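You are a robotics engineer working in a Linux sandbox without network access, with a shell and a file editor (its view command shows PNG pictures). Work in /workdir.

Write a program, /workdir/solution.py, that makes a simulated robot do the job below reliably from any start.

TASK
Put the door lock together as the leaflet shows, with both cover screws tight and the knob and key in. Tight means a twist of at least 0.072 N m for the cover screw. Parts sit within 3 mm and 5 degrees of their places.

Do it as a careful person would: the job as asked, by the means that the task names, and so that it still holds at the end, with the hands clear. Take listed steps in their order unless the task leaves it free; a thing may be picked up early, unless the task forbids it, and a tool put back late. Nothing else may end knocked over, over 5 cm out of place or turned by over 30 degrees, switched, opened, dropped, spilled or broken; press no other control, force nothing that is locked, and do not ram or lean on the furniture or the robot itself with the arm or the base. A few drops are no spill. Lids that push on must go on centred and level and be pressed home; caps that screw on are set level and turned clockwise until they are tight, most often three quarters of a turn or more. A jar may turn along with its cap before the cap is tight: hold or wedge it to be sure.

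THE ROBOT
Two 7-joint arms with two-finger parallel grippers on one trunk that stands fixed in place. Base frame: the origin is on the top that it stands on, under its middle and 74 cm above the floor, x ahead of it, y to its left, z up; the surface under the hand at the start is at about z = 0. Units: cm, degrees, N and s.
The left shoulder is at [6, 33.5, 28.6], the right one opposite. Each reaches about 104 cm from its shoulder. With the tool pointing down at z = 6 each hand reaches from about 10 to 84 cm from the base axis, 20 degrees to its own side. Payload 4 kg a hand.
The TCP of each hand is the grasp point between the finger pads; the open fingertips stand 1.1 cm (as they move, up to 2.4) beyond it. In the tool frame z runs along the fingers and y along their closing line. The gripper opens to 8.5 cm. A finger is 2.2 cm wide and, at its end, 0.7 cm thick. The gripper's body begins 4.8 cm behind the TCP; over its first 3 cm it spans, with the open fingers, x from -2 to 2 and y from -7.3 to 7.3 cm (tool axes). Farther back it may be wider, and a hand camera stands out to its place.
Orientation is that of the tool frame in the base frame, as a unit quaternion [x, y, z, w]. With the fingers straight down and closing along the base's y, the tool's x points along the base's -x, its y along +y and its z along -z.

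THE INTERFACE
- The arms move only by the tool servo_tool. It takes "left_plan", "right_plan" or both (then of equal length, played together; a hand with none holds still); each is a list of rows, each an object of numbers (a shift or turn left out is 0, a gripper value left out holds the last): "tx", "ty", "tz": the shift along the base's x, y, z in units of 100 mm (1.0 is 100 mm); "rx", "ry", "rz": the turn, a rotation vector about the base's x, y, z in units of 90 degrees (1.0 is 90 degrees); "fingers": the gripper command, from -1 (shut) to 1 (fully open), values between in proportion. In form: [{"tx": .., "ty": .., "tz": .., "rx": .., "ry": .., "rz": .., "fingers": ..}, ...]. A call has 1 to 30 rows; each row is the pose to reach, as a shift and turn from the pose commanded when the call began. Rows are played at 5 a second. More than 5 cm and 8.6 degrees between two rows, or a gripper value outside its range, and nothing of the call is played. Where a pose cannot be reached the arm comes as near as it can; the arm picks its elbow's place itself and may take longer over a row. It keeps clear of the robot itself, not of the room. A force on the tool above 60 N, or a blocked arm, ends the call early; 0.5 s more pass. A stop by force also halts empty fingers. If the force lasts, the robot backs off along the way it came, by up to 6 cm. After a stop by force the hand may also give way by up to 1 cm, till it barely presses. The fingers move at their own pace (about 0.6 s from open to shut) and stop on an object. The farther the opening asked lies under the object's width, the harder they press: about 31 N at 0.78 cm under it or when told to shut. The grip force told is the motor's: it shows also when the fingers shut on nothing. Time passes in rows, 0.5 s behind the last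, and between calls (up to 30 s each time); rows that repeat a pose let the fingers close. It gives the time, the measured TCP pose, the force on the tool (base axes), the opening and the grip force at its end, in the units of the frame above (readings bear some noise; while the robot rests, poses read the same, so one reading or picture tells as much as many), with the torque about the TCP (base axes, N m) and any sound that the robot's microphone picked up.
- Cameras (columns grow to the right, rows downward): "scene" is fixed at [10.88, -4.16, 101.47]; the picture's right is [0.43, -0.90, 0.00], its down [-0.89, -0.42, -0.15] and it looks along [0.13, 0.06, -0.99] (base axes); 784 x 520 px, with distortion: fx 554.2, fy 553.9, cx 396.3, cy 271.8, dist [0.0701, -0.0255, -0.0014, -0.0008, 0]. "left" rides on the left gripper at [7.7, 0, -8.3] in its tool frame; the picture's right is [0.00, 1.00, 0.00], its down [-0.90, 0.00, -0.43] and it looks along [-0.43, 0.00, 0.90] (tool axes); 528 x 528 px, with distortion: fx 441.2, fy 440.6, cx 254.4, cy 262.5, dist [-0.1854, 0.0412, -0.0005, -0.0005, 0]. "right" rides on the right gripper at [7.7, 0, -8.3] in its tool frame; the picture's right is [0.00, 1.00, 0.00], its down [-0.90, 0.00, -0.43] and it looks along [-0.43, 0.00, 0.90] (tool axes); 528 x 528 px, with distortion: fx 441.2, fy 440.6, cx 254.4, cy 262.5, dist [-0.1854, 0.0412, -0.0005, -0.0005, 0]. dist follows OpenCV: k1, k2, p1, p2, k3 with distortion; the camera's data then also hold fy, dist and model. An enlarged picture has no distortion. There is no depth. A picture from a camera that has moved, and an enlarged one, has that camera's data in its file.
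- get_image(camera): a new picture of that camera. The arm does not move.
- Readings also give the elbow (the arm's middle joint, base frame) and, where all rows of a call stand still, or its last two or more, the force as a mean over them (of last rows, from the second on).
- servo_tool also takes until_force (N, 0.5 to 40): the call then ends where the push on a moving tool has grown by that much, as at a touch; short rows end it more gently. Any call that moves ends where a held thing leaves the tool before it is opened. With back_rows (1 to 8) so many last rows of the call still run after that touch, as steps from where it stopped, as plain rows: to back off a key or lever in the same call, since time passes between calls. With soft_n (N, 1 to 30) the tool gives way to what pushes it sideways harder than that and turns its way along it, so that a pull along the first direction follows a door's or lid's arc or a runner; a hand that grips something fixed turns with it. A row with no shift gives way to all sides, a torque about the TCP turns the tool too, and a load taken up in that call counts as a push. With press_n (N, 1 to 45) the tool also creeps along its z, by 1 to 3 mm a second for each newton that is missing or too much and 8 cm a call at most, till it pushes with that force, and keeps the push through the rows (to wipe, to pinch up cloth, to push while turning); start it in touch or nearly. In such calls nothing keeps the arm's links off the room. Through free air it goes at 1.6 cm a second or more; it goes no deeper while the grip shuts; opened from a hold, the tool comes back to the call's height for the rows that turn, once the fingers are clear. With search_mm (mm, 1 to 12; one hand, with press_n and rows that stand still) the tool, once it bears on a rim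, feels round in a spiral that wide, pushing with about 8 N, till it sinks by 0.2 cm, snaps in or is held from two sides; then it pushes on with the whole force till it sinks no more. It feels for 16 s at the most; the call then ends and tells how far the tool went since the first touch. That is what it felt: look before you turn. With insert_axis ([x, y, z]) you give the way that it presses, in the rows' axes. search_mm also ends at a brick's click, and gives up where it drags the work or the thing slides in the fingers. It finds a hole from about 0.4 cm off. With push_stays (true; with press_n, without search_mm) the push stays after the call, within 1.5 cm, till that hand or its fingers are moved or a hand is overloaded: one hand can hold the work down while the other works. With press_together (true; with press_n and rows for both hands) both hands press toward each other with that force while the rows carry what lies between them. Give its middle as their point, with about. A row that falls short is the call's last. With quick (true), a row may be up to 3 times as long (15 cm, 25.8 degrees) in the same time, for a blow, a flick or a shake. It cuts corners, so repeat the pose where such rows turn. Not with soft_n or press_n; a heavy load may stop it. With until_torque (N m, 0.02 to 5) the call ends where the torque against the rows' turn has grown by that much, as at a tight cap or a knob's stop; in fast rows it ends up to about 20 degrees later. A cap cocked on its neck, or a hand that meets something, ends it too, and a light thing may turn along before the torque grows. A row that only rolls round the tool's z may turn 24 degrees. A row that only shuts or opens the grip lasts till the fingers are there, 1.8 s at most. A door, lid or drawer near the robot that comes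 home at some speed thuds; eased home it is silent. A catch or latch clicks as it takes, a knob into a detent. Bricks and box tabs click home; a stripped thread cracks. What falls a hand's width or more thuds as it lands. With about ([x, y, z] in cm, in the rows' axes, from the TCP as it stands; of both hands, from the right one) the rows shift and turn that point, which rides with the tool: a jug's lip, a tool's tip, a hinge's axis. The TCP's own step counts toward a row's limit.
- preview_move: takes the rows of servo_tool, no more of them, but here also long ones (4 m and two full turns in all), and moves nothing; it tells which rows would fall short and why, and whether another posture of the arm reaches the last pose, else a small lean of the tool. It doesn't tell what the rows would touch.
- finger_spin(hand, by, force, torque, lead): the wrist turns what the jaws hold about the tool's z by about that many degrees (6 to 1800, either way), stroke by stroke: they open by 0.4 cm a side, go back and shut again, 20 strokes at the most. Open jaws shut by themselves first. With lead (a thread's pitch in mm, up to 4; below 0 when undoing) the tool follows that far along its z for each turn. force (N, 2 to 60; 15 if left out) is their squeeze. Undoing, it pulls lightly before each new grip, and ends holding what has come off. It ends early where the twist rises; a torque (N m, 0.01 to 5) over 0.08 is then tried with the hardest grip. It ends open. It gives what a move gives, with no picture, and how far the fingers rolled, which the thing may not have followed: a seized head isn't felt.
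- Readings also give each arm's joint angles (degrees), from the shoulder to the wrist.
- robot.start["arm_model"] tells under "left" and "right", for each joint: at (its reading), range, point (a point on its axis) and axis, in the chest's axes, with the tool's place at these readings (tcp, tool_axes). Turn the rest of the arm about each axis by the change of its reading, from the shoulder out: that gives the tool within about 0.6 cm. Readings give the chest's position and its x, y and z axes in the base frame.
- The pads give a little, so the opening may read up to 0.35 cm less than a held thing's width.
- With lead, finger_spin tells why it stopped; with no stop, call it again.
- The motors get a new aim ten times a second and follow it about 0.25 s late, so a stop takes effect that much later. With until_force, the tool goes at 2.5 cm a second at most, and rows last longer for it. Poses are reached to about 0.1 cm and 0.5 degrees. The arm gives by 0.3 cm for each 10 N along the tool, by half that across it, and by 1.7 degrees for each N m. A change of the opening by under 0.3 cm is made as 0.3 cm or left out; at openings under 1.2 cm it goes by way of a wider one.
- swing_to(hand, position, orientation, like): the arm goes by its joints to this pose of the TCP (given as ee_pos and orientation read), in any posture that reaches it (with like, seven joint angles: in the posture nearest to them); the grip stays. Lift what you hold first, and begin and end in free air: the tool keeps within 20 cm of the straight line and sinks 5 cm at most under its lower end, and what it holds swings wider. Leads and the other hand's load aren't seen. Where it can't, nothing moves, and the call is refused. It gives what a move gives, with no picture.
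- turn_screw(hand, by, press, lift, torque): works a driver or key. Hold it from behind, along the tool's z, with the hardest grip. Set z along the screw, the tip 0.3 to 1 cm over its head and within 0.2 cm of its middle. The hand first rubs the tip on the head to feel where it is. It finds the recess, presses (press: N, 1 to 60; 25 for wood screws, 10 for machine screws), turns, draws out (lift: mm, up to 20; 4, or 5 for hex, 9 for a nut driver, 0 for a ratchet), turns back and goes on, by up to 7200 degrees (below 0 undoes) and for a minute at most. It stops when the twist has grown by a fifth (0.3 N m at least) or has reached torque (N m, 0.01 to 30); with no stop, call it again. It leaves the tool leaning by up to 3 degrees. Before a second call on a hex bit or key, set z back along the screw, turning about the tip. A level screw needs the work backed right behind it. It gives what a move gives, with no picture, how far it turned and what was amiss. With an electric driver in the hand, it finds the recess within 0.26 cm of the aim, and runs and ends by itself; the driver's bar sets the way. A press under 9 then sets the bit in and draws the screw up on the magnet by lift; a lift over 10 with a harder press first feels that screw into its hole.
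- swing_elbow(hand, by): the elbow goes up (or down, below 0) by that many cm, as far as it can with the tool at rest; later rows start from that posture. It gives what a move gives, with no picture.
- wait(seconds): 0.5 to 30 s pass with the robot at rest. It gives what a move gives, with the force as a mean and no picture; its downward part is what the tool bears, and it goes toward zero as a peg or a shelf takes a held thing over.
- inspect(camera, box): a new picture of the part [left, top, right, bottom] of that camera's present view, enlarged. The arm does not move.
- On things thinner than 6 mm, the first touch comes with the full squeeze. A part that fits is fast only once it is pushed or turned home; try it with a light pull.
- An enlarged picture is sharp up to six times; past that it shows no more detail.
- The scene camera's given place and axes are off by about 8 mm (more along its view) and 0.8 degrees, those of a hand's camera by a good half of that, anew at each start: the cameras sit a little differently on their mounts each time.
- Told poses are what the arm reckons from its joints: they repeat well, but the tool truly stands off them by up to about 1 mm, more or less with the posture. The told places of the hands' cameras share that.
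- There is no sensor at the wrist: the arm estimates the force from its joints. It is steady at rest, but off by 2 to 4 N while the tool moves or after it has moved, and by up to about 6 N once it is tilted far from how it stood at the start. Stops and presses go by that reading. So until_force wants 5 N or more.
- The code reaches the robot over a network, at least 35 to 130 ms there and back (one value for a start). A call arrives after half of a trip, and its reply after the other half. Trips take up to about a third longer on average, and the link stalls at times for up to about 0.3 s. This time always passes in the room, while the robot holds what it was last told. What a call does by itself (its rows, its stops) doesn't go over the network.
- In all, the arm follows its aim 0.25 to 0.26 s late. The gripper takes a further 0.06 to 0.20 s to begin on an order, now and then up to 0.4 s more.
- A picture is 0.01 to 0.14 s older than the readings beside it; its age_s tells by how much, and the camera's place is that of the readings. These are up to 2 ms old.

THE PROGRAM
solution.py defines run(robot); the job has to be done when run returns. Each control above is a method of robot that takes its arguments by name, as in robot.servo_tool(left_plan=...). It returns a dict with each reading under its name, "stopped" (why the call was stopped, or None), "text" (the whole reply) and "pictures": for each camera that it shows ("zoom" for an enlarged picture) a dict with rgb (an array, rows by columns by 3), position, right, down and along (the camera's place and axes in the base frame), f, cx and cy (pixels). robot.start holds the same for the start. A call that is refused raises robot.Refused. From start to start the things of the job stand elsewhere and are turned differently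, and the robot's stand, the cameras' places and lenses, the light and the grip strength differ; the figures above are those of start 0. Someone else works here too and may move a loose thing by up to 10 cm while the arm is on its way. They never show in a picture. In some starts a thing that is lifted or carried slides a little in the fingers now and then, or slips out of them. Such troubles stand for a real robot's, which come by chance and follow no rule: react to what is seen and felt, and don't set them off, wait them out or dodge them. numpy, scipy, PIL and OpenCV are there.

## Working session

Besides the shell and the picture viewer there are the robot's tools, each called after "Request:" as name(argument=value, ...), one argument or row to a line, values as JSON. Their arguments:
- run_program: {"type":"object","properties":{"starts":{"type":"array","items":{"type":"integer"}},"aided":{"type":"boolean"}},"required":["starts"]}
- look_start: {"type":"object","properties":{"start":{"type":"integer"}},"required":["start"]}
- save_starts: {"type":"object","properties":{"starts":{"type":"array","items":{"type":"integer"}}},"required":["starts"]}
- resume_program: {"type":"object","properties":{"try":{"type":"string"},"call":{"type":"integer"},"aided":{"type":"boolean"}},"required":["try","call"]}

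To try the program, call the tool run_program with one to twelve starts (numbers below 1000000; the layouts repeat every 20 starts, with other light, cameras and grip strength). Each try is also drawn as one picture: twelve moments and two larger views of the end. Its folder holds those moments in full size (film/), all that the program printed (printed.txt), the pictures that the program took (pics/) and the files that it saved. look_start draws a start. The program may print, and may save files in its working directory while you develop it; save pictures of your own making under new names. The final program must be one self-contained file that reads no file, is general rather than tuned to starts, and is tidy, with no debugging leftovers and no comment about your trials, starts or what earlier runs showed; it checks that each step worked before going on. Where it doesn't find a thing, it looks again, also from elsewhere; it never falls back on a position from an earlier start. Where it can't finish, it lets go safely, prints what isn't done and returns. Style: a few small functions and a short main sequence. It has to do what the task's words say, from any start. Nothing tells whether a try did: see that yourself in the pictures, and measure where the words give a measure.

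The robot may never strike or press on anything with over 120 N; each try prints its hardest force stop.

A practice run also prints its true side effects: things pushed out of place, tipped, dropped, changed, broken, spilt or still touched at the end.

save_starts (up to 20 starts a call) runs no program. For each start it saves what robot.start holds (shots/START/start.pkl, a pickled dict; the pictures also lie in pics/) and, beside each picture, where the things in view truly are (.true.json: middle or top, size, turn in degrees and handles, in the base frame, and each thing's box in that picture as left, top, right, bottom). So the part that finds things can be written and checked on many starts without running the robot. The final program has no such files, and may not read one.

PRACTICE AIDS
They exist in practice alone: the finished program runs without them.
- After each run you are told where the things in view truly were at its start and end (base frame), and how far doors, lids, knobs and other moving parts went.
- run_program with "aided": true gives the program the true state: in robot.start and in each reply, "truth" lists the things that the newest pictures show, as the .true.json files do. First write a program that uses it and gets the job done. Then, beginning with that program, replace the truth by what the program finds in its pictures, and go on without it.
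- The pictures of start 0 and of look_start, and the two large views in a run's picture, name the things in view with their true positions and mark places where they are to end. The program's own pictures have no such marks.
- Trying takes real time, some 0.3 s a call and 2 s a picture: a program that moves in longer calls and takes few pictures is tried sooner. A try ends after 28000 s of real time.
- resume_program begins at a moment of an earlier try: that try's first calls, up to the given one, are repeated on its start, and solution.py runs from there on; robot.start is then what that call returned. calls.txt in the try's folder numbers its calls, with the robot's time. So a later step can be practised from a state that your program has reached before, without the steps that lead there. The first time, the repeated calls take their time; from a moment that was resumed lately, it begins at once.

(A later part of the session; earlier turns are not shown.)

```bash
cd /workdir && cat dev/f_bench.py dev/g_finding.py
```

```text
# ---------------------------------------------------------------- the workbench

FAR_ENOUGH = 2.0


class Unfinished(Exception):
    """A step of the job could not be done."""


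class Bench:
    """The two hands and what is known of the things on the table."""

    def __init__(self, robot):
        self.hands = [Hand(robot, "left"), Hand(robot, "right")]
        self.parts = lock_parts()
        self.case, self.board = Thing("case", case_shape()), Thing("board", board_shape())
        self.leaflet, stand = Thing("leaflet", leaflet_shape()), Thing("stand", stand_shape())
        stand.pose = np.eye(4)
        self.things = [self.case, self.board, self.leaflet, stand, *self.parts.values()]
        self.landmark = self.case

    def lay_out(self, case_pose):
        """Notes where the case lies, and with it the board and the holders on it."""
        self.case.pose = case_pose
        for thing in (self.board, self.leaflet):
            thing.holder, thing.frame = self.case, np.eye(4)
        for part in self.parts.values():
            part.holder, part.frame = self.case, part.home

    def known(self):
        return [thing for thing in self.things if thing.frame is not None]

    def clearance(self, shape, frame, ignore=()):
        """How near a shape at this pose comes to the things."""
        gap, middle = FAR_ENOUGH, carry(frame, shape.middle)
        for thing in self.known():
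            if thing not in ignore and norm(thing.middle - middle) < thing.shape.radius + shape.radius + gap:
                between = inv(thing.pose) @ frame
                gap = min(thing.shape.distance(carry(between, shape.skin), gap),
                          shape.distance(carry(inv(between), thing.shape.skin), gap))
        return gap

    def settle(self, part, frame, below=None, way=(0, 0, 1)):
        """How far the part has to go from this pose along the way to lie on top of the things below it."""
        middle, low, high = carry(frame, part.shape.middle), -4.0, 4.0
        core = middle + (carry(frame, part.shape.skin) - middle) * (0.7, 0.7, 1)
        below = below or [self.case, self.board, *(other for other in self.parts.values() if other.flat)]
        screens = [(thing.shape, thing.pose, -0.01) for thing in below if thing.frame is not None]
        while high - low > 0.03:
            height = (low + high) / 2
            free = in_sight(core + height * np.array(way), middle + (0, 0, 500), screens, part.shape)
            low, high = (low, height) if len(free) == len(core) else (height, high)
        return high

    def rested(self, part, frame):
        """The nearest pose in which the part rests: on the board, the table or other things, or in its places."""
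        def nearby(place):
            turned = pose(yaw=yaw_and_lean(frame @ inv(place) @ DOWN)[0]) @ place
            off = carry(frame, part.shape.middle) - carry(turned, part.shape.middle)
            return shift(*off[:2], self.case.pose[2, 3]) @ turned

        poses = [nearby(place) for place in (part.seat, part.home) if place is not None]
        for lying in map(nearby, part.rests):
            poses += [raised(lying, height) for height in (0, -BOARD_TOP, self.settle(part, lying))]
        return min(poses, key=lambda other: norm(carry(other - frame, part.shape.skin)).max())

    def route(self, hand, end):
        """The poses up, across and down to the end, no higher than what stands in the way asks for."""
        start, load = hand.pose, hand.load
        movers = [(gripper_shape(round(hand.opening, 1)), np.eye(4))] + ([(load.shape, load.frame)] if load else [])
        for height in np.arange(min(start[2, 3], end[2, 3]), 50, 1.0):
            up, over = (raised(tool, max(0, height - tool[2, 3])) for tool in (start, end))
            across = [up] + hand.way(up, over)
            if all(self.clearance(shape, tool @ frame, [load]) > 1.2 for tool in across for shape, frame in movers):
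                break
        return hand.way(start, up) + across + [over] + hand.way(over, end)

    def travel(self, hand, target, opening=None):
        """Takes a hand to the target and tells whether it got there. Where the arm cannot follow the direct way, or
        has far to go with an empty hand, it goes by its joints, high up."""
        far = not hand.load and np.abs(hand.read("joint angles") - hand.posture(target)).max() > 40
        if far or not hand.can_follow(route := self.route(hand, target)):
            hand.swing_above(target)
            if not hand.can_follow(route := self.route(hand, target)):
                return False
        return hand.play(route, opening)

    def bring(self, hand, target):
        """Takes a hand with its load to the target."""
        if not (self.travel(hand, target) or self.travel(hand, target)):
            raise Unfinished(f"the arm cannot bring the {hand.load.name} to its place")

    def park(self, hand):
        """Takes a hand to its own side of the table."""
        rest = pose((42, 45 * hand.sign, HIGH), 135 * hand.sign) @ DOWN
        if not hand.is_at(rest):
            self.travel(hand, rest)

    def work_with(self, hand):
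        """Parks the other hand. Each arm reckons the places on the table a little differently."""
        self.park(self.hands[hand is self.hands[0]])
        if hand.case_pose is not None:
            self.case.pose = hand.case_pose

    def screens(self, hand):
        """What may stand in the way of the hand's camera."""
        fingers = gripper_shape(round(hand.opening, 1), with_wrist=False)
        return [(thing.shape, thing.pose, thing.fringe) for thing in self.known()] + [(fingers, hand.pose, 0.03)]

    def look(self, hand, points=None, margin=0.5):
        """A view from the hand, enlarged around the points if there are any."""
        return View(hand.picture(points, margin), hand.mount, self.screens(hand))


# ---------------------------------------------------------------- finding things

LOOKOUTS = [(33, 8), (33, 33), (33, -8), (44, -20), (33, -33), (44, 20), (24, 20), (24, -20), (44, 44), (44, -44)]
SEARCH_RANGE = 24
CALIBRATION_VIEWS = [(-100, 30, 24), (-80, -15, 22), (0, 5, 26), (80, -15, 22), (100, 30, 21)]
LEVEL = (0.3, 0.3, 0.3, 1, 1, 2)
LOOSE = (0.3, 0.3, 0.5, 5, 5, 4)
AT_REST = (0.3, 0.3, 0.08, 0.1, 0.1, 4)
LYING = (0.3, 0.3, 0.005, 0.1, 0.1, 4)
DRIFT = (0.2, 0.2, 0.1, 0.05, 0.05, 0.4)
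STANDING = (0.08, 0.08, 0.4, 2, 2, 0.1)
GLIMPSED, SEEN, CLEARLY_SEEN = 0.53, 0.62, 0.72


def go_above(bench, x, y):
    """Takes the nearer hand's camera high above this place and returns the hand."""
    hand = bench.hands[int(y < 0)]
    bench.work_with(hand)
    bench.travel(hand, hand.aiming_at(np.array([x, y, 0]), HIGH + 11, 90 * hand.sign, 25.5))
    return hand


def find_case(bench):
    shape = bench.case.shape
    for x, y in LOOKOUTS:
        view = bench.look(go_above(bench, x, y))
        for _, guess in search(shape, view, pose((x, y, BOARD_TOP)), 22, range(0, 360, 3), 0.25, 2):
            found, share = locate(shape, view, [raised(guess, z) for z in (-0.8, 0, 0.8)], 1, [-1.5, 0, 1.5], LEVEL)
            if share > 0.6:
                return bench.lay_out(pose(found[:3, 3], heading(found[:, 0])))
    raise Unfinished("the lock case was not found")


def calibrate(bench, hand):
    """Finds how the camera sits on the hand, and where the case lies, from several views of the case."""
    bench.work_with(hand)
    case, corners, sights = bench.case, level(rectangle(-5, 5, -7, 7), 1.5), []
    for turn, pitch, distance in CALIBRATION_VIEWS:
        yaw = heading(case.middle - hand.shoulder) + 180 + hand.sign * turn
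        hand.play(bench.route(hand, hand.aiming_at(case.middle, distance, yaw, pitch)))
        view = View(hand.picture(), hand.mount)
        found, share = locate(case.shape, view, [raised(case.pose, z) for z in np.linspace(-1.6, 1.6, 9)], 2.5,
                              [-1, 0, 1], LEVEL)
        if share > 0.6:
            sights.append((view.told, carry(inv(view.camera) @ found, corners)))
    if len(sights) < 4:
        raise Unfinished("the case was not seen well enough")

    def misfit(values):
        lying = carry(case.pose @ pose(values[6:9], values[9]), corners)
        return np.ravel([carry(told @ motion(values[:6]), seen) - lying for told, seen in sights])

    values = least_squares(misfit, np.zeros(10)).x
    hand.mount = motion(values[:6])
    case.pose = hand.case_pose = case.pose @ pose(values[6:9], values[9])


def register(bench, hand):
    """Measures anew where the lock lies for this hand in its present posture."""
    if norm((hand.pose - bench.case.pose)[:2, 3]) > 13:
        return
    landmark, view = bench.landmark, bench.look(hand)
    found, share = best_fit([refine(landmark.shape, view, landmark.pose, DRIFT, 0.12),
                             locate(landmark.shape, view, [landmark.pose], 0.5, [0], DRIFT)])
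    if share > 0.55:
        bench.case.pose = hand.case_pose = found @ inv(landmark.pose) @ bench.case.pose


def recognise(bench, part, view, guess, slack, span):
    """The part's pose within slack and a span of turns from the guess, and how well the picture bears it out."""
    def at_rest(frame):
        return refine(part.shape, view, bench.rested(part, frame), AT_REST)

    if part.tiny and not on_its_side(guess):
        return best_fit(refine(part.shape, view, raised(guess, z), STANDING, 0.15) for z in (0, 0.2, 0.4, 0.6))
    (score, near), = search(part.shape, view, guess, slack, part.turns(guess, 0.08, span), 0.08, 1,
                            colour_scores if part.tiny else edge_scores)
    if part.tiny:
        (_, near), = search(part.shape, view, near, 0.4, range(-6, 7, 3), 0.03)
        found, share = refine(part.shape, view, near, LYING, 0.08)
        return found, max(share - 0.1, (share + score) / 2)
    resting, leaning = at_rest(near), refine(part.shape, view, near, LOOSE)
    if part.flat and max(resting[1], leaning[1]) < CLEARLY_SEEN:
        leaning = rock(part.shape, view, leaning, LOOSE)
    if part.flat:
        resting = best_fit([resting, at_rest(leaning[0])])
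    return resting if resting[1] > leaning[1] - (0.1 if part.flat else 0.25) else leaning


def examine(bench, hand, part, guess, slack, enough=SEEN):
    """Takes a close look for the part within slack of the guess: its pose, or None, and how clearly it was seen."""
    view = bench.look(hand, carry(guess, part.shape.skin), slack)
    fit = recognise(bench, part, view, guess, slack, 16)
    if fit[1] < CLEARLY_SEEN or part.name == "follower":
        turned = recognise(bench, part, view, guess, slack + 0.5, 360)
        fit = turned if turned[1] > fit[1] + 0.05 else fit
    return fit if fit[1] > enough and has_room(bench, part, fit[0]) else (None, 0.0)


def has_room(bench, part, frame):
    """Whether the part could lie there: in its seat or holder, or else without being inside something."""
    if any(norm((bench.case.pose @ place - frame)[:3, 3]) < 0.7 for place in (part.seat, part.home)
           if place is not None):
        return True
    return (bench.clearance(part.shape, frame, [part, bench.leaflet, bench.board]) > -0.4
            and bench.settle(part, frame, [bench.board]) < 0.7)


def matches(bench, part, view, rest, reach):
    """The scores and poses of the best matches for a part that lies like this, within reach below the camera."""
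    cell, found = min(0.2, 0.1 + 0.02 * part.shape.radius), []
    tall = np.ptp(carry(rest, part.shape.skin)[:, 2]) > 1.2 * part.shape.radius
    tiles = 3 if tall and reach > 12 else 1
    for tile in itertools.product((2 * np.arange(tiles) + 1 - tiles) * reach / tiles, repeat=2):
        offset = view.camera[:2, 3] + tile - carry(rest, part.shape.middle)[:2]
        found += search(part.shape, view, shift(*offset, bench.case.pose[2, 3]) @ rest, reach / tiles,
                        part.turns(rest, cell), cell, reach // 2 // tiles ** 2 + 1,
                        colour_scores if part.tiny else edge_scores)
    return [(score, frame) for score, frame in found if score > (0.55 if part.tiny else 0.15)]


def ways_to_lie(part, astray):
    """The poses to try for a part, each with how far from the camera. A part that has gone astray may lie on any
    side, on top of other things or, if it is flat, against them."""
    rests = part.rests + [raised(rest, 2) for rest in part.rests] if astray else part.rests[:1]
    if part.name == "dead bolt":
        rests += [pose((0, 0, -1), roll=12), pose((0, 0, 1.2), roll=-15)]
    leaning = itertools.product((1, 3), range(-75, 76, 25), (-20, 0, 20)) if astray and part.flat else []
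    return ([(rest, SEARCH_RANGE) for rest in rests]
            + [(pose((0, 0, z), 0, pitch, roll) @ shift(*-part.shape.middle), 10) for z, pitch, roll in leaning])


def candidates(bench, part, view, astray):
    """Likely poses of a part, the best first and one for each place."""
    eye, places = view.camera[:3, 3], []
    found = [fit for rest, reach in ways_to_lie(part, astray) for fit in matches(bench, part, view, rest, reach)]
    if part.home is not None and norm((bench.case.pose @ part.home)[:2, 3] - eye[:2]) < SEARCH_RANGE:
        yield bench.case.pose @ part.home
    for _, frame in sorted(found, key=lambda fit: -fit[0]):
        ray = eye - carry(frame, part.shape.middle)
        height = bench.settle(part, frame, way=ray / ray[2])
        frame = shift(*height * ray / ray[2]) @ frame
        skin = carry(frame, part.shape.skin)
        if (abs(height) < 1.3 and all(norm(skin - other).max() > 0.3 for other in places)
                and len(in_sight(skin, eye, view.screens, part.shape)) > 0.4 * len(skin)):
            places.append(skin)
            yield frame


def is_a_twin(bench, part, frame, doubt=0.15):
    """Whether what was seen at this pose, with this doubt of its height, is another part that looks the same."""
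    offs = [thing.middle - carry(frame, part.shape.middle) for thing in bench.known() if thing is not part]
    return any(norm(off[:2]) < 0.5 and abs(off[2]) < doubt for off in offs)


def pick_out(bench, hand, part, picture, astray):
    """Examines the likely places of a part in the hand's picture: the pose that is borne out best, or None."""
    best, view = (None, 0.0), View(picture, hand.mount, bench.screens(hand))
    view.ignore_known_edges()
    for guess in itertools.islice(candidates(bench, part, view, astray), 8 if astray else 4):
        sighting = examine(bench, hand, part, guess, 0.8)
        if sighting[1] > best[1] and not is_a_twin(bench, part, sighting[0], 1.0):
            best = sighting
        if best[1] > (0.85 if astray and part.flat else CLEARLY_SEEN):
            break
    return best[0]


def survey(bench):
    """Looks over the table from one place after another till all parts are found, or no place is left."""
    for x, y in LOOKOUTS:
        if missing := [part for part in bench.parts.values() if part.frame is None]:
            hand = go_above(bench, x, y)
            picture = hand.picture()
            for part in missing:
                part.pose = pick_out(bench, hand, part, picture, astray=False)


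def look_closely(bench, hand, part, guess):
    """Looks for a part at this pose from near by, from up to three sides: its pose, or None."""
    middle = carry(guess, part.shape.middle)
    views = [hand.aiming_at(middle, distance, heading(middle - hand.shoulder) + 180 + hand.sign * turn, 10)
             for distance in (21, 28, 36) for turn in (-90, 90, 0)]
    free = [tool for tool in views
            if max(hand.strains([tool])) < 1 and bench.clearance(gripper_shape(FULL_OPENING), tool) > 1.5]
    for tool in free[:3]:
        bench.travel(hand, tool, FULL_OPENING)
        register(bench, hand)
        found, _ = examine(bench, hand, part, guess, 1.0)
        if found is not None and not is_a_twin(bench, part, found):
            return found
    return None


def look_for(bench, part, lookouts):
    """Finds a part that has gone astray, from one place after another."""
    for x, y in lookouts:
        hand = go_above(bench, x, y)
        found = pick_out(bench, hand, part, hand.picture(), astray=True)
        part.pose = look_closely(bench, hand, part, found) if found is not None and part.flat else found
        if part.frame is not None:
            return
    raise Unfinished(f"the {part.name} was not found")
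```

```bash
cd /workdir && cat dev/h_handling.py dev/i_moves.py dev/j_steps.py dev/z_main.py
```

```text
# ---------------------------------------------------------------- choosing a grip

SPARE_SPOTS = [(-6, 14), (2, 14), (-6, 23), (1, 23), (11, 23)]
LEANS_AFTER_RIGHTING = np.array([33, 27, 40])
EASY_ENOUGH = 3.2
ROOM_TO_GRIP, ROOM_TO_LET_GO = 1.6, 0.45


@dataclasses.dataclass
class Move:
    """A way to take a part and bring it to a goal (case frame)."""
    cost: float
    hand: Hand
    hold: Hold
    yaw: float
    lean: float
    goal: np.ndarray = None
    opening: float = FULL_OPENING

    def tool(self, frame):
        return self.hold.tool(frame, self.yaw, self.lean)


def room_at(bench, part, hold, tool, opening):
    """How freely the gripper comes down to this pose."""
    gripper = gripper_shape(round(opening, 1))
    return min(bench.clearance(gripper, raised(tool, height), [part]) for height in (0.35 * hold.low, 1, 2.5, 5))


def effort(hand, tool):
    """A cost that grows steeply as the arm's joints near their limits at this pose."""
    strain = max(*hand.strains([tool, raised(tool, 8)]), 0.7)
    stretched = max(hand.strains([raised(tool, 22)])) > 1.3
    return strain + 10 * max(0, strain - 0.92) + 0.5 * stretched if strain < 1.04 else np.inf


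def setbacks(part, hand, hold, tool):
    """A cost for a grip that is like the ones that have failed at this place."""
    offs = [(other is hand, way is hold, as_six(inv(missed) @ tool)) for other, way, missed in part.missed]
    return sum(0.4 * same_hold + 1.5 * (same_hand and norm(off[3:]) < 25)
               for same_hand, same_hold, off in offs if norm(off[:3]) < 3)


def moves(bench, part, start, goals, aside):
    """The moves from start to one of the goals (cost, pose) that the arms can reach, with the tool's two poses."""
    for hold, hand in itertools.product(part.holds, bench.hands if goals else []):
        if not hold.suits(start) or hold.rough and not aside:
            continue
        righting = on_its_side(start) and not on_its_side(goals[0][1])
        leans = tilt_of(start) - LEANS_AFTER_RIGHTING if righting else hold.leans
        for yaw, lean in itertools.product(hold.headings(start), leans):
            taking = hold.tool(start, yaw, lean)
            least = effort(hand, taking)
            fixed = (abs(lean - leans[0]) / 80 + norm(start[:3, 3] - hand.shoulder) / 300
                     + 0.3 * (hold.rough + hold.low) + setbacks(part, hand, hold, taking))
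            for onward, goal in goals if least < np.inf else []:
                setting = bench.case.pose @ goal @ inv(start) @ taking
                cost = (max(least, effort(hand, setting)) + norm((setting @ hand.eye - bench.case.pose)[:2, 3]) / 50
                        + abs(hand.posture(taking)[6] - hand.posture(setting)[6]) / 1500)
                if cost < np.inf:
                    yield Move(fixed + cost + onward, hand, hold, yaw, lean, goal), taking, setting


def plan(bench, part, start, goals, aside=False):
    """The easiest move of the part from start to one of the goals for which the gripper has room, or None."""
    options = sorted(moves(bench, part, start, goals, aside), key=lambda option: option[0].cost)
    for penalty, extra, margin in ((0, ROOM_TO_GRIP, 0.3), (0.3, 0.9, 0.2), (0.6, 0.9, 0.05), (1, 0.6, -0.05)):
        cramped = set()
        for move, taking, setting in options:
            width = move.hold.width
            if (id(taking) in cramped or room_at(bench, part, move.hold, taking, width + extra) < margin
                    or room_at(bench, part, move.hold, taking, width - 0.3) < -0.1):
                cramped.add(id(taking))
            elif room_at(bench, part, move.hold, setting, width + ROOM_TO_LET_GO) > min(margin, 0.05):
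                return dataclasses.replace(move, cost=move.cost + penalty, opening=width + extra)
    return None


def free_places(bench, part, rest):
    """Places on the board (case frame) with room for the part to lie in this rest."""
    for (x, y), yaw in itertools.product(SPARE_SPOTS, range(0, 360, 45)):
        place = pose((x, y, 0), yaw) @ shift(*-carry(rest, part.shape.middle)[:2]) @ rest
        frame = bench.case.pose @ place
        if (bench.clearance(part.shape, frame, [part, bench.board]) > 1.5
                and bench.clearance(part.shape, raised(frame, 0.4), [part]) > 0.3):
            yield place


def stages(bench, part, rest, goals, aside=False):
    """Free places (cost, pose) from which the part, laid there in this rest, can go on to the goals."""
    return [(move.cost, place) for place in (free_places(bench, part, rest) if goals else [])
            if (move := plan(bench, part, bench.case.pose @ place, goals, aside))]


def next_move(bench, part):
    """The part's next move: to its seat, or else to a place that allows a better grip. None if there is none."""
    goals = [(0, goal) for goal in part.goals()]
    direct = plan(bench, part, part.pose, goals)
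    if direct and direct.cost < EASY_ENOUGH:
        return direct
    present = min(part.rests, key=lambda rest: norm(rest[2, :3] - part.pose[2, :3]))
    onward = stages(bench, part, present, goals) or stages(bench, part, part.rests[0], goals)
    anywhere = [(2, place) for place in free_places(bench, part, raised(part.pose, 0.3 - part.skin[:, 2].min()))]
    detour = (plan(bench, part, part.pose, onward, aside=True)
              or plan(bench, part, part.pose, stages(bench, part, present, onward, aside=True), aside=True)
              or plan(bench, part, part.pose, anywhere, aside=True))
    return min(filter(None, (direct, detour)), key=lambda move: move.cost, default=None)


# ---------------------------------------------------------------- picking and placing

HELD = (0.15, 0.06, 0.04, 1, 2, 1.5)
SLIPPED = (0.3, 0.1, 0.3, 6, 8, 3)
FACE_ON = (0.1, 0.1, 0.02, 0.3, 0.3, 3)


def reach_down(hand, grip, beyond):
    """Lowers the open fingers to the grip, or up to beyond it, and tells whether they got there."""
    for _ in range(2):
        hand.creep([raised(grip, -beyond)])
        if hand.pose[2, 3] < grip[2, 3] + 0.2:
            return True
    return False


def approach(bench, part, move):
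    """Brings the open fingers by sight just above the part: how far above its grip, or None if that fails."""
    hand, grip = move.hand, move.tool(part.pose)
    clear = part.skin[:, 2].max() - carry(grip, gripper_shape(round(move.opening, 1)).skin)[:, 2].min() + 0.8
    if not bench.travel(hand, raised(grip, clear + 5), move.opening):
        return None
    for slack in (2.0, 0.5):
        middle, tilt = part.middle, tilt_of(part.pose)
        found, _ = examine(bench, hand, part, part.pose, slack, GLIMPSED)
        part.pose = None if found is None or is_a_twin(bench, part, found) else found
        if part.frame is None or norm(part.middle - middle) > 1.2 or abs(tilt_of(found) - tilt) > 15:
            return None
        hand.move(raised(move.tool(part.pose), clear), step=1.5)
    return clear


def pick(bench, part, move):
    """Takes hold of the part and tells whether that worked."""
    hand, hold, planned = move.hand, move.hold, move.tool(part.pose)
    if clear := approach(bench, part, move):
        if reach_down(hand, move.tool(part.pose), 0.3 * hold.low):
            hand.set_opening(0)
            if hold.fits(hand.opening):
                hand.load, hand.hold = part, hold
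                part.hand_to(hand)
                part.frame = shift(y=-carry(part.frame, hold.pinch)[1]) @ part.frame
                return True
        let_go(bench, hand, move.opening, clear)
    part.missed.append((hand, hold, planned))
    return False


def let_go(bench, hand, opening, rise):
    if hand.load:
        hand.load.hand_to(bench.case)
        hand.load = None
    hand.set_opening(opening)
    hand.move(raised(hand.pose, rise), step=1.0)


def fit_in_fingers(hand, view):
    """The pose of the held part, which may have slid or tipped in the fingers, and the share of edges met."""
    part = hand.load
    if part.tiny:
        return locate_face_on(part.shape, view, part.pose, 0.5, range(-9, 10, 3), FACE_ON)
    pivot = hand.pose @ shift(*carry(part.frame, hand.hold.pinch))
    freedom = np.array([1, 1, 1, 1, 1, 1 if part.period == 360 else 0.05])
    found, share = best_fit(refine(part.shape, view, part.pose, HELD * freedom, reach, pivot) for reach in (0.12, 0.3))
    if share > 0.7:
        return found, share
    slides = itertools.product((-0.3, 0, 0.3), [0], (0, 0.4), (-12, 0, 12) if part.period == 360 else [0],
                               (-10, 0, 10), [0])
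    starts = [pivot @ motion(slide) @ inv(pivot) @ found for slide in slides]
    slid = best_fit(refine(part.shape, view, start, SLIPPED * freedom, 0.3, pivot) for start in starts)
    return slid if slid[1] > share + 0.15 else (found, share)


def measure(bench, hand):
    """Measures the lock and the held part from the same place."""
    part = hand.load
    if not part.hides_lock:
        register(bench, hand)
    found, share = fit_in_fingers(hand, bench.look(hand, part.skin, 0.8))
    if share > 0.4:
        part.pose = found


def tool_for(bench, hand, goal, *offset):
    """The tool's pose that has its load at this offset from a goal."""
    return bench.case.pose @ shift(*offset) @ goal @ inv(hand.load.frame)


def best_goal(bench, hand, goals):
    """The goal to which the hand brings its load most easily."""
    def cost(goal):
        tool = tool_for(bench, hand, goal)
        room = room_at(bench, hand.load, hand.hold, tool, hand.opening + ROOM_TO_LET_GO)
        return effort(hand, tool) + norm(as_six(inv(hand.pose) @ tool)[3:]) / 600 - 3 * min(room, 0.3)

    return min(goals, key=cost)


def line_up(bench, hand, goal, x, y, height):
    """Brings the load by sight to this offset from the goal."""
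    for _ in range(3):
        bench.bring(hand, tool_for(bench, hand, goal, x, y, height + 1.5))
        measure(bench, hand)
        if hand.is_at(tool_for(bench, hand, goal, x, y, height + 1.5)):
            break
    hand.move(tool_for(bench, hand, goal, x, y, height), step=0.5)
    measure(bench, hand)
    hand.move(tool_for(bench, hand, goal, x, y, height), step=0.5)


def is_at(bench, part, goal):
    """Whether the part is at this pose (case frame)."""
    goal = bench.case.pose @ goal
    off, axes = part.middle - carry(goal, part.shape.middle), (goal - part.pose)[:3, 0 if part.period == 360 else 2:3]
    return norm(off[:2]) < part.play[0] and abs(off[2]) < part.play[1] and np.degrees(norm(axes.T).max()) < 3.5


def height_over(bench, hand, goal):
    return (hand.pose - tool_for(bench, hand, goal))[2, 3]


def tap_around(bench, hand, goal, radius):
    """Taps the load down at spots around the goal, farther out along the camera's line of sight, till it goes in."""
    centre, gaze = np.zeros(2), (inv(bench.case.pose) @ hand.pose @ hand.eye)[:2, 2]
    stretch = np.eye(2) + np.outer(gaze, gaze)
    for tap in [centre, *circle(0, 0, radius, 7)[[0, 3, 6, 2, 5, 1, 4]] @ stretch]:
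        height, spot = height_over(bench, hand, goal), centre + tap
        if height < 0.08:
            break
        hand.creep([tool_for(bench, hand, goal, *spot, height + 0.3)], force=10)
        hand.creep([tool_for(bench, hand, goal, *spot, -0.15)])
        if height_over(bench, hand, goal) < height - 0.15:
            centre = spot


def lower(bench, hand, goal, radius):
    """Lowers the load to the goal, and searches within radius for the way in where it meets something."""
    hand.creep([tool_for(bench, hand, goal, *offset) for offset in [*hand.load.way_in, (0, 0, -0.1)]])
    if not hand.load.hides_lock:
        return tap_around(bench, hand, goal, radius)
    for _ in range(3):
        if height_over(bench, hand, goal) > 0.03:
            hand.feel_in()


def set_down(bench, hand, goal):
    """Lays the held part on the board."""
    part = hand.load
    bench.bring(hand, tool_for(bench, hand, goal, 0, 0, 1.5))
    hand.creep([tool_for(bench, hand, goal, 0, 0, -0.3 if hand.hold.rough else -0.05)])
    let_go(bench, hand, hand.opening + ROOM_TO_GRIP, 6)
    part.pose = bench.rested(part, part.pose)


def place(bench, hand, goals):
    """Brings the held part to one of the goals and lets go."""
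    part = hand.load
    goal, (x, y, lowest) = best_goal(bench, hand, goals), [*part.way_in, (0, 0, 0)][0]
    entry = next((height for height in np.arange(lowest + 0.3, 9, 0.1)
                  if bench.clearance(part.shape, bench.case.pose @ shift(x, y, height) @ goal, [part]) > 0.2), 9)
    for radius in (0.12, 0.18, 0.09, 0.15, 0.24):
        line_up(bench, hand, goal, x, y, entry)
        lower(bench, hand, goal, radius)
        measure(bench, hand)
        if is_at(bench, part, goal) and height_over(bench, hand, goal) < (0.15 if part.hides_lock or part.tiny else 0.25):
            let_go(bench, hand, hand.hold.width + ROOM_TO_LET_GO, entry + 4)
            part.pose = bench.rested(part, part.pose)
            return
        hand.move(raised(hand.pose, entry - height_over(bench, hand, goal)), step=0.5)
    raise Unfinished(f"the {part.name} does not go in")


# ---------------------------------------------------------------- the steps of the job

SCREW_LENGTH, DRIVEN_TIP = 2.2, 3.12


def places_around(bench, spot, turn=0):
    """Where to look from for a part last seen at this spot, with another order for each turn."""
    near = spot[:2] + np.roll([(0, 0), *circle(0, 0, 6, 3)], -turn, axis=0)
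    return [*near[:3], bench.case.middle[:2], *np.roll(LOOKOUTS, -turn, axis=0)]


def take(bench, part):
    """Finds the part and picks it up; returns the move that it is picked up for."""
    lookouts = LOOKOUTS
    for attempt in range(10):
        if part.frame is None:
            look_for(bench, part, lookouts)
        lookouts = places_around(bench, part.middle, attempt)
        if not (move := next_move(bench, part)):
            part.frame = None
            continue
        bench.work_with(move.hand)
        if part.hides_lock:
            bench.travel(move.hand, raised(bench.case.pose @ move.goal @ inv(part.pose) @ move.tool(part.pose), 2))
            register(bench, move.hand)
        if pick(bench, part, move):
            return move
    raise Unfinished(f"the {part.name} could not be picked up")


def find_fallen(bench, hand):
    """Finds the part that has left the hand: in its seat, if it fell there, or else wherever it lies."""
    part, seat = hand.load, bench.case.pose @ hand.load.seat
    spot, over_seat = part.middle, norm((part.pose - seat)[:2, 3]) < 2
    let_go(bench, hand, hand.hold.width + ROOM_TO_GRIP, 2)
    part.frame = None
    if over_seat:
        part.pose = look_closely(bench, hand, part, seat)
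    if part.frame is None:
        look_for(bench, part, places_around(bench, spot))


def find_square(bench, hand):
    """Measures, over the bare board, how the square spindle of the held knob is turned."""
    knob, spindle = hand.load, spindle_shape()
    for x, y in ((0, 14), (-4, 20), (4, 12)):
        goal = best_goal(bench, hand, [pose((x, y, 4), yaw) for yaw in range(0, 360, 30)])
        bench.bring(hand, tool_for(bench, hand, goal))
        measure(bench, hand)
        view = View(hand.picture(carry(knob.pose, spindle.skin), 0.6), hand.mount)
        found, share = best_fit(locate(spindle, view, [knob.pose], 0.6, range(turn, turn + 15, 3), LYING)
                                for turn in range(0, 90, 15))
        if share > 0.55:
            knob.pose = knob.pose @ pose(yaw=heading((inv(knob.pose) @ found)[:, 0]))
            return


def check_seat(bench, hand, part):
    """Looks where the part lies that has just been let go; if it does not seem to be in its seat, looks again."""
    expected = part.frame
    register(bench, hand)
    part.pose, _ = examine(bench, hand, part, bench.case.pose @ expected, 0.5)
    if part.frame is None or not is_at(bench, part, part.seat):
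        part.frame = None
        part.pose = look_closely(bench, hand, part, bench.case.pose @ expected)


def fit(bench, part):
    """Brings a part to its seat, by way of a new grip if need be, and sees that it lies there."""
    for _ in range(10):
        move = take(bench, part)
        try:
            if norm((move.goal - part.seat)[:2, 3]) > 1:
                set_down(bench, move.hand, move.goal)
                continue
            if part.name == "knob":
                find_square(bench, move.hand)
            place(bench, move.hand, part.goals())
            check_seat(bench, move.hand, part)
        except Dropped:
            find_fallen(bench, move.hand)
        if part.frame is not None and is_at(bench, part, part.seat):
            part.frame = part.seat
            return
    raise Unfinished(f"the {part.name} could not be fitted")


def tighten(bench, hand, screw):
    """Runs a screw down with the driver in the hand, till the clutch lets go with the head on the cover."""
    head = best_goal(bench, hand, [screw.seat @ pose((0, 0, SCREW_LENGTH), yaw) for yaw in range(0, 360, 20)])
    for _ in range(4):
        line_up(bench, hand, head, 0, 0, 0.6)
        tight = hand.run_driver()
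        measure(bench, hand)
        down = (inv(bench.case.pose) @ hand.load.pose)[2, 3] < DRIVEN_TIP
        hand.move(raised(hand.pose, 2.5), step=1.0)
        if tight and down:
            return
    raise Unfinished(f"{screw.name} is not tight")


def drive_screws(bench):
    """Takes the driver, tightens both screws and puts it back where it stood."""
    driver = bench.parts["driver"]
    hand = take(bench, driver).hand
    stood = driver.pose
    for name in ("screw 1", "screw 2"):
        tighten(bench, hand, bench.parts[name])
    place(bench, hand, [inv(bench.case.pose) @ raised(stood, driver.drop)])


def look_around(bench):
    find_case(bench)
    for hand in bench.hands:
        calibrate(bench, hand)
    bench.parts["knob"].frame = None
    survey(bench)


def put_cover_on(bench):
    fit(bench, bench.parts["cover"])
    bench.landmark = bench.parts["cover"]


def job(bench):
    """The steps in the leaflet's order: what is to be done, and the function that does it."""
    def fitting(*names):
        return [(name, functools.partial(fit, bench, bench.parts[name])) for name in names]

    return [("finding the parts", functools.partial(look_around, bench)),
            *fitting("dead bolt", "lever 1", "lever 2", "lever 3", "follower", "latch"),
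            ("cover", functools.partial(put_cover_on, bench)), *fitting("screw 1", "screw 2"),
            ("tightening", functools.partial(drive_screws, bench)), *fitting("knob", "key")]


def withdraw(bench):
    """Lays down what a hand still holds, and takes both hands away from the work."""
    for hand in bench.hands:
        with contextlib.suppress(Dropped):
            if hand.load:
                hand.creep([raised(hand.pose, bench.case.pose[2, 3] - hand.load.skin[:, 2].min() - BOARD_TOP)])
        if hand.load:
            let_go(bench, hand, hand.opening + ROOM_TO_GRIP, 5)
    for hand in bench.hands:
        bench.park(hand)


def run(robot):
    bench = Bench(robot)
    steps = job(bench)
    try:
        while steps:
            steps[0][1]()
            del steps[0]
        print("The lock is put together.")
    except (Unfinished, Dropped, robot.Refused) as trouble:
        print(f"Stopped: {trouble}. Not done: {', '.join(name for name, _ in steps)}.")
    withdraw(bench)
```

```bash
cd /workdir && cat dev/debug.py dev/exp11.py dev/t24.py dev/t33.py
```

```text
import pickle, time, os, sys, traceback
np.set_printoptions(suppress=True, linewidth=200)
LOG = open('log.txt','a', buffering=1)
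PREVIEW_UNCOUNTED = 0
class Counter:
    n = 0; t = 0
    def __init__(s, r): s._r = r; s.start = r.start; s.Refused = r.Refused
    def __getattr__(s, k):
        f = getattr(s._r, k)
        def g(**a):
            Counter.n += 1
            try: r = f(**a)
            except s.Refused as e: log('  REFUSED', k, str(e)[:150]); raise
            if k == 'preview_move':
                if 'short' in r['text']: log('  PREVIEW', r['text'][:170])
                Counter.n -= PREVIEW_UNCOUNTED; return r
            Counter.t = r.get('t', Counter.t); Counter.last = r
            if r.get('stopped'): log('  STOP', k, str(r['stopped'])[:90])
            return r
        return g
def log(*a): print(f'[{Counter.n}]', *a, file=LOG)
def six(F): return ' '.join(f'{v:.2f}' for v in as_six(F)[:3]) + ' | ' + ' '.join(f'{v:.1f}' for v in as_six(F)[3:])
def dump(name, v, **more):
    pickle.dump(dict(mount=v.mount, pic=v.picture, **more), open(name+'.pkl','wb'))
def _wrap(owner, name, after):
    old = owner[name] if isinstance(owner, dict) else getattr(owner, name)
    def new(*a, **k):
        r = old(*a, **k); after(r, *a, **k); return r
    if isinstance(owner, dict): owner[name] = new
    else: setattr(owner, name, new)
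def _moved(h, T, what):
    e = as_six(inv(T)@h.pose); d = int(np.abs(h.read('joint angles')-h.posture(h.pose)).max())
    if norm(e[:3]) > .25 or norm(e[3:]) > 1 or d > 45: log(what, h.side[0], np.round(T[:3,3],1), 'err %.2f %.1f'%(norm(e[:3]),norm(e[3:])), h.read('joint angles').round().astype(int), 'drift', d)
G = globals(); B = [None]; FITS = []
_wrap(Bench, 'travel', lambda r, b, h, T, *a, **k: _moved(h, T, 'travel'))
def _refined(r, shape, view, frame, *a, **k): FITS.append((shape, [view], frame, r))
_wrap(G, 'refine', _refined)
def _keep(tag):
    if not os.path.isdir('fits'): os.mkdir('fits')
    names = {id(t.shape): t.name for t in B[0].things}; by = {}
    for shape, views, start, (F, s) in FITS:
        for v in views:
            d = by.setdefault(id(v), dict(mount=v.mount, pic=v.picture, fits=[], screens=[(names.get(id(a), 'fingers'), p, m) for a, p, m in v.screens], opening=[h.opening for h in B[0].hands], case=B[0].case.pose, w=min(B[0].hands, key=lambda h: norm(h.pose[:3, 3] - v.told[:3, 3])).opening))
            d['fits'].append((names.get(id(shape)), start, F, s))
    for i, d in enumerate(by.values()):
        pic = dict(d['pic']); pic['png'] = cv2.imencode('.png', pic.pop('rgb'))[1]; d['pic'] = pic
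        pickle.dump(d, open(f'fits/{Counter.n:03d}_{tag}{i}.pkl', 'wb'))
    S = [s for *_, (F, s) in FITS]; FITS.clear()
    return ' '.join(f'{s:.2f}' for s in S) if len(S) < 3 else f'{S[0]:.2f} ({len(S)}: {max(S):.2f}) {S[-1]:.2f}'
def _examined(r, b, h, part, guess, *a):
    FITS[:] = [f for f in FITS if f[0] is part.shape]; sh = _keep('ex'); r, q = r
    log('examine', part.name, h.side[0], sh, six(inv(b.case.pose) @ (guess if r is None else r)), 'NO' if r is None else '%.2f' % q)
_wrap(G, 'examine', _examined)
_old_measure = measure
def measure(b, h, *a, **k):
    FITS.clear(); c0, f0 = b.case.pose, h.load.frame; part = h.load
    r = _old_measure(b, h, *a, **k)
    log('measure', _keep('me'), 'hand', six(inv(f0) @ part.frame), ' off', six(inv(b.case.pose @ part.seat) @ part.pose), 'w %.2f' % h.opening)
    return r
_wrap(G, 'next_move', lambda r, b, part: log('PLAN', part.name, six(inv(b.case.pose) @ part.pose), '->', *((r.goal[:2, 3].round(1), r.hand.side, 'hold', [id(x) for x in part.holds].index(id(r.hold)), np.round([r.yaw, r.lean, r.opening, r.cost], 1)) if r else ['NONE'])))
_wrap(G, 'pick', lambda r, b, part, *a: log('pick', r, 'w', [round(h.opening, 2) for h in b.hands]))
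_old_open = Hand.set_opening
def _open(h, w):
    _old_open(h, w)
    if w == 0: log('shut', h.opening, h.read('grasp_force'))
Hand.set_opening = _open
_old_creep = Hand.creep
def _creep(h, T, *a, **k):
    s = h.pose; r = _old_creep(h, T, *a, **k); d = B[0].case.pose[:3, :3].T @ (h.pose - T[-1])[:3, 3]
    log('creep %.2f' % (s - T[-1])[2, 3], r, 'left', d.round(2), 'F', h.read('ft_force')); return r
Hand.creep = _creep
_old_feel = Hand.feel_in
def _feel(h):
    s = h.pose; _old_feel(h); log('feel went', (h.pose - s)[:3, 3].round(2), 'F', h.read('ft_force'))
Hand.feel_in = _feel
_wrap(Hand, 'run_driver', lambda r, h: log('driver', r, h.reading['stopped'], h.reading.get('heard')))
_old_fallen = find_fallen
def find_fallen(b, h):
    log('DROPPED', h.load.name, six(inv(b.case.pose) @ h.load.pose), 'w', h.opening, h.reading.get('heard')); return _old_fallen(b, h)
_old_register = register
def register(b, h):
    FITS.clear(); c0 = b.case.pose; r = _old_register(b, h); log(' reg', _keep('rg'), six(inv(c0) @ b.case.pose)); return r
def save(b, tag):
    st = dict(n=Counter.n, start=START[0], mounts=[(h.mount, h.case_pose) for h in b.hands], landmark=b.landmark.name, loads=[h.load and h.load.name for h in b.hands],
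              things={t.name: (t.frame, getattr(t.holder, 'name', getattr(t.holder, 'side', None))) for t in b.things}, reading={k: v for k, v in Counter.last.items() if k != 'pictures'})
    pickle.dump(st, open(f'state_{tag}.pkl', 'wb')); log('=====', tag, 't', Counter.t); FITS.clear()
START = [None]
def begin(robot):
    """A bench, from the saved state named in /workdir/resume.txt when this is a resumed try."""
    r = Counter(robot); name = open('/workdir/resume.txt').read().strip() if robot.start['t'] > 0 else None
    if not name:
        START[0] = robot.start; B[0] = Bench(r); return B[0], None
    st = pickle.load(open(name, 'rb')); r.start = START[0] = st['start']; b = B[0] = Bench(r); Counter.n = st['n']; Counter.last = st['reading']
    by = {**{t.name: t for t in b.things}, **{h.side: h for h in b.hands}, None: None}
    for h, m, l in zip(b.hands, st['mounts'], st['loads']): (h.mount, h.case_pose), h.load, h.reading = m, by[l], {**st['reading'], **robot.start}
    st['things'].setdefault('leaflet', st['things']['board'])
    for t in b.things: t.frame, t.holder = st['things'][t.name][0], by[st['things'][t.name][1]]
    b.landmark = by[st['landmark']]
    return b, name.split('state_')[1][:-4]

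def run(robot):
    b, done = begin(robot)
    steps = [(n.replace(' ', ''), f) for n, f in job(b)]
    if done: steps = steps[[n for n, _ in steps].index(done) + 1:]
    try:
        for n, f in steps:
            f(); save(b, n)
        print('all done')
    except (Unfinished, Dropped) as e:
        print('unfinished', n, repr(e)); log('unfinished', n, repr(e)); return
    for h in b.hands: b.park(h)
exec(open('/workdir/dev/t10.py').read().split("if __name__")[0])
def restore(f):
    st=load(f); r=FakeRobot(0); r.start=st['start']; b=Bench(r); by={**{t.name:t for t in b.things},None:None}
    st['things'].setdefault('leaflet',st['things']['board'])
    for t in b.things: t.frame,t.holder=st['things'][t.name][0],by[st['things'][t.name][1]]
    return b
def show(b,n,tag=''):
    p=b.parts[n]; t=time.time(); m=next_move(b,p)
    print(tag,n,(inv(b.case.pose)@p.pose)[:2,3].round(1),m and (m.goal[:2,3].round(1),m.hand.side,[id(x) for x in p.holds].index(id(m.hold)),np.round([m.yaw,m.lean,m.opening,m.cost],1)),round(time.time()-t,1))
if __name__=='__main__':
    b=restore('runs/030_start2/state_cover.pkl'); show(b,'screw 1'); show(b,'screw 2')
    b=restore('runs/030_start5/state_screw1.pkl'); show(b,'screw 2')
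    b=restore('runs/030_start7/state_follower.pkl'); show(b,'latch')
    b=restore('runs/030_start4/state_findingtheparts.pkl'); show(b,'dead bolt'); b.parts['dead bolt'].frame=pose((-16.58,6.75,-1.05),125); show(b,'dead bolt')
    for n in list(b.parts)[1:]: show(b,n); b.parts[n].frame=b.parts[n].seat
exec(open('/workdir/vf.py').read().split("if __name__")[0])
exec(open('/workdir/dev/d_arm.py').read())
import sys,glob,time
ACROSS=(0.1,0.1,0.02,0.3,0.3,3)
def face_on(shape,v,F0,radius,turns):
    T=pose(roll=180)@inv(v.camera)
    w=View({**v.picture,'right':T[:3,:3]@v.picture['right'],'down':T[:3,:3]@v.picture['down'],'along':T[:3,:3]@v.picture['along'],'position':carry(T,v.picture['position'])},v.mount)
    c=[search(shape,w,T@F0,radius,[t],0.025)[0] for t in turns]
    fits=[refine(shape,w,f,ACROSS,0.05) for s,f in c]
    return [(inv(T)@f,s,cs) for (f,s),(cs,_) in zip(fits,c)]
ims=[]
for r in sorted(glob.glob('runs/035_*'))+sorted(glob.glob('runs/033_*')):
    L=open(r+'/log.txt').read().split('\n'); prior=None; k=0
    for l in L:
        if 'PLAN' in l: screw='screw' in l
        if 'pick True' in l: prior=None; k=0
        if ' measure ' in l and screw:
            k+=1
            if k>2: continue
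            f=f"{r}/fits/{int(l[1:l.index(']')]):03d}_me0.pkl"; v,d=loadfit(f)
            tool=[p for n_,p,m in d['screens'] if n_=='fingers'][0]; v.screens=[]
            if prior is None: prior=inv(tool)@d['fits'][0][1]
            F0=tool@prior; sh=SH['screw 1']
            pivot=v.camera.copy(); pivot[:3,3]=carry(F0,(0,0,1.96))
            t=time.time()
            fits=face_on(sh,v,F0,0.5,range(-9,10,3))
            F,s,cs=max(fits,key=lambda x:x[2]); F2,s2,_=max(fits,key=lambda x:x[1]); other=max([x[2] for x in fits if norm((x[0]-F)[:3,3])>.12]+[0])
            print(f[5:-8],'%.2f/%.2f other %.2f'%(s,cs,other),'diff %.2f'%norm((F-F2)[:3,3]),(inv(pivot)@F-inv(pivot)@F0)[:3,3].round(2),as_six(inv(pivot)@F@inv(F0)@pivot)[3:].round(1),round(time.time()-t,1))
            if k==1:
                im=overlay(v,[(sh,F)],2); ims.append(im[:,264:792])
montage(ims,'tmp/m.png',10,180)
```

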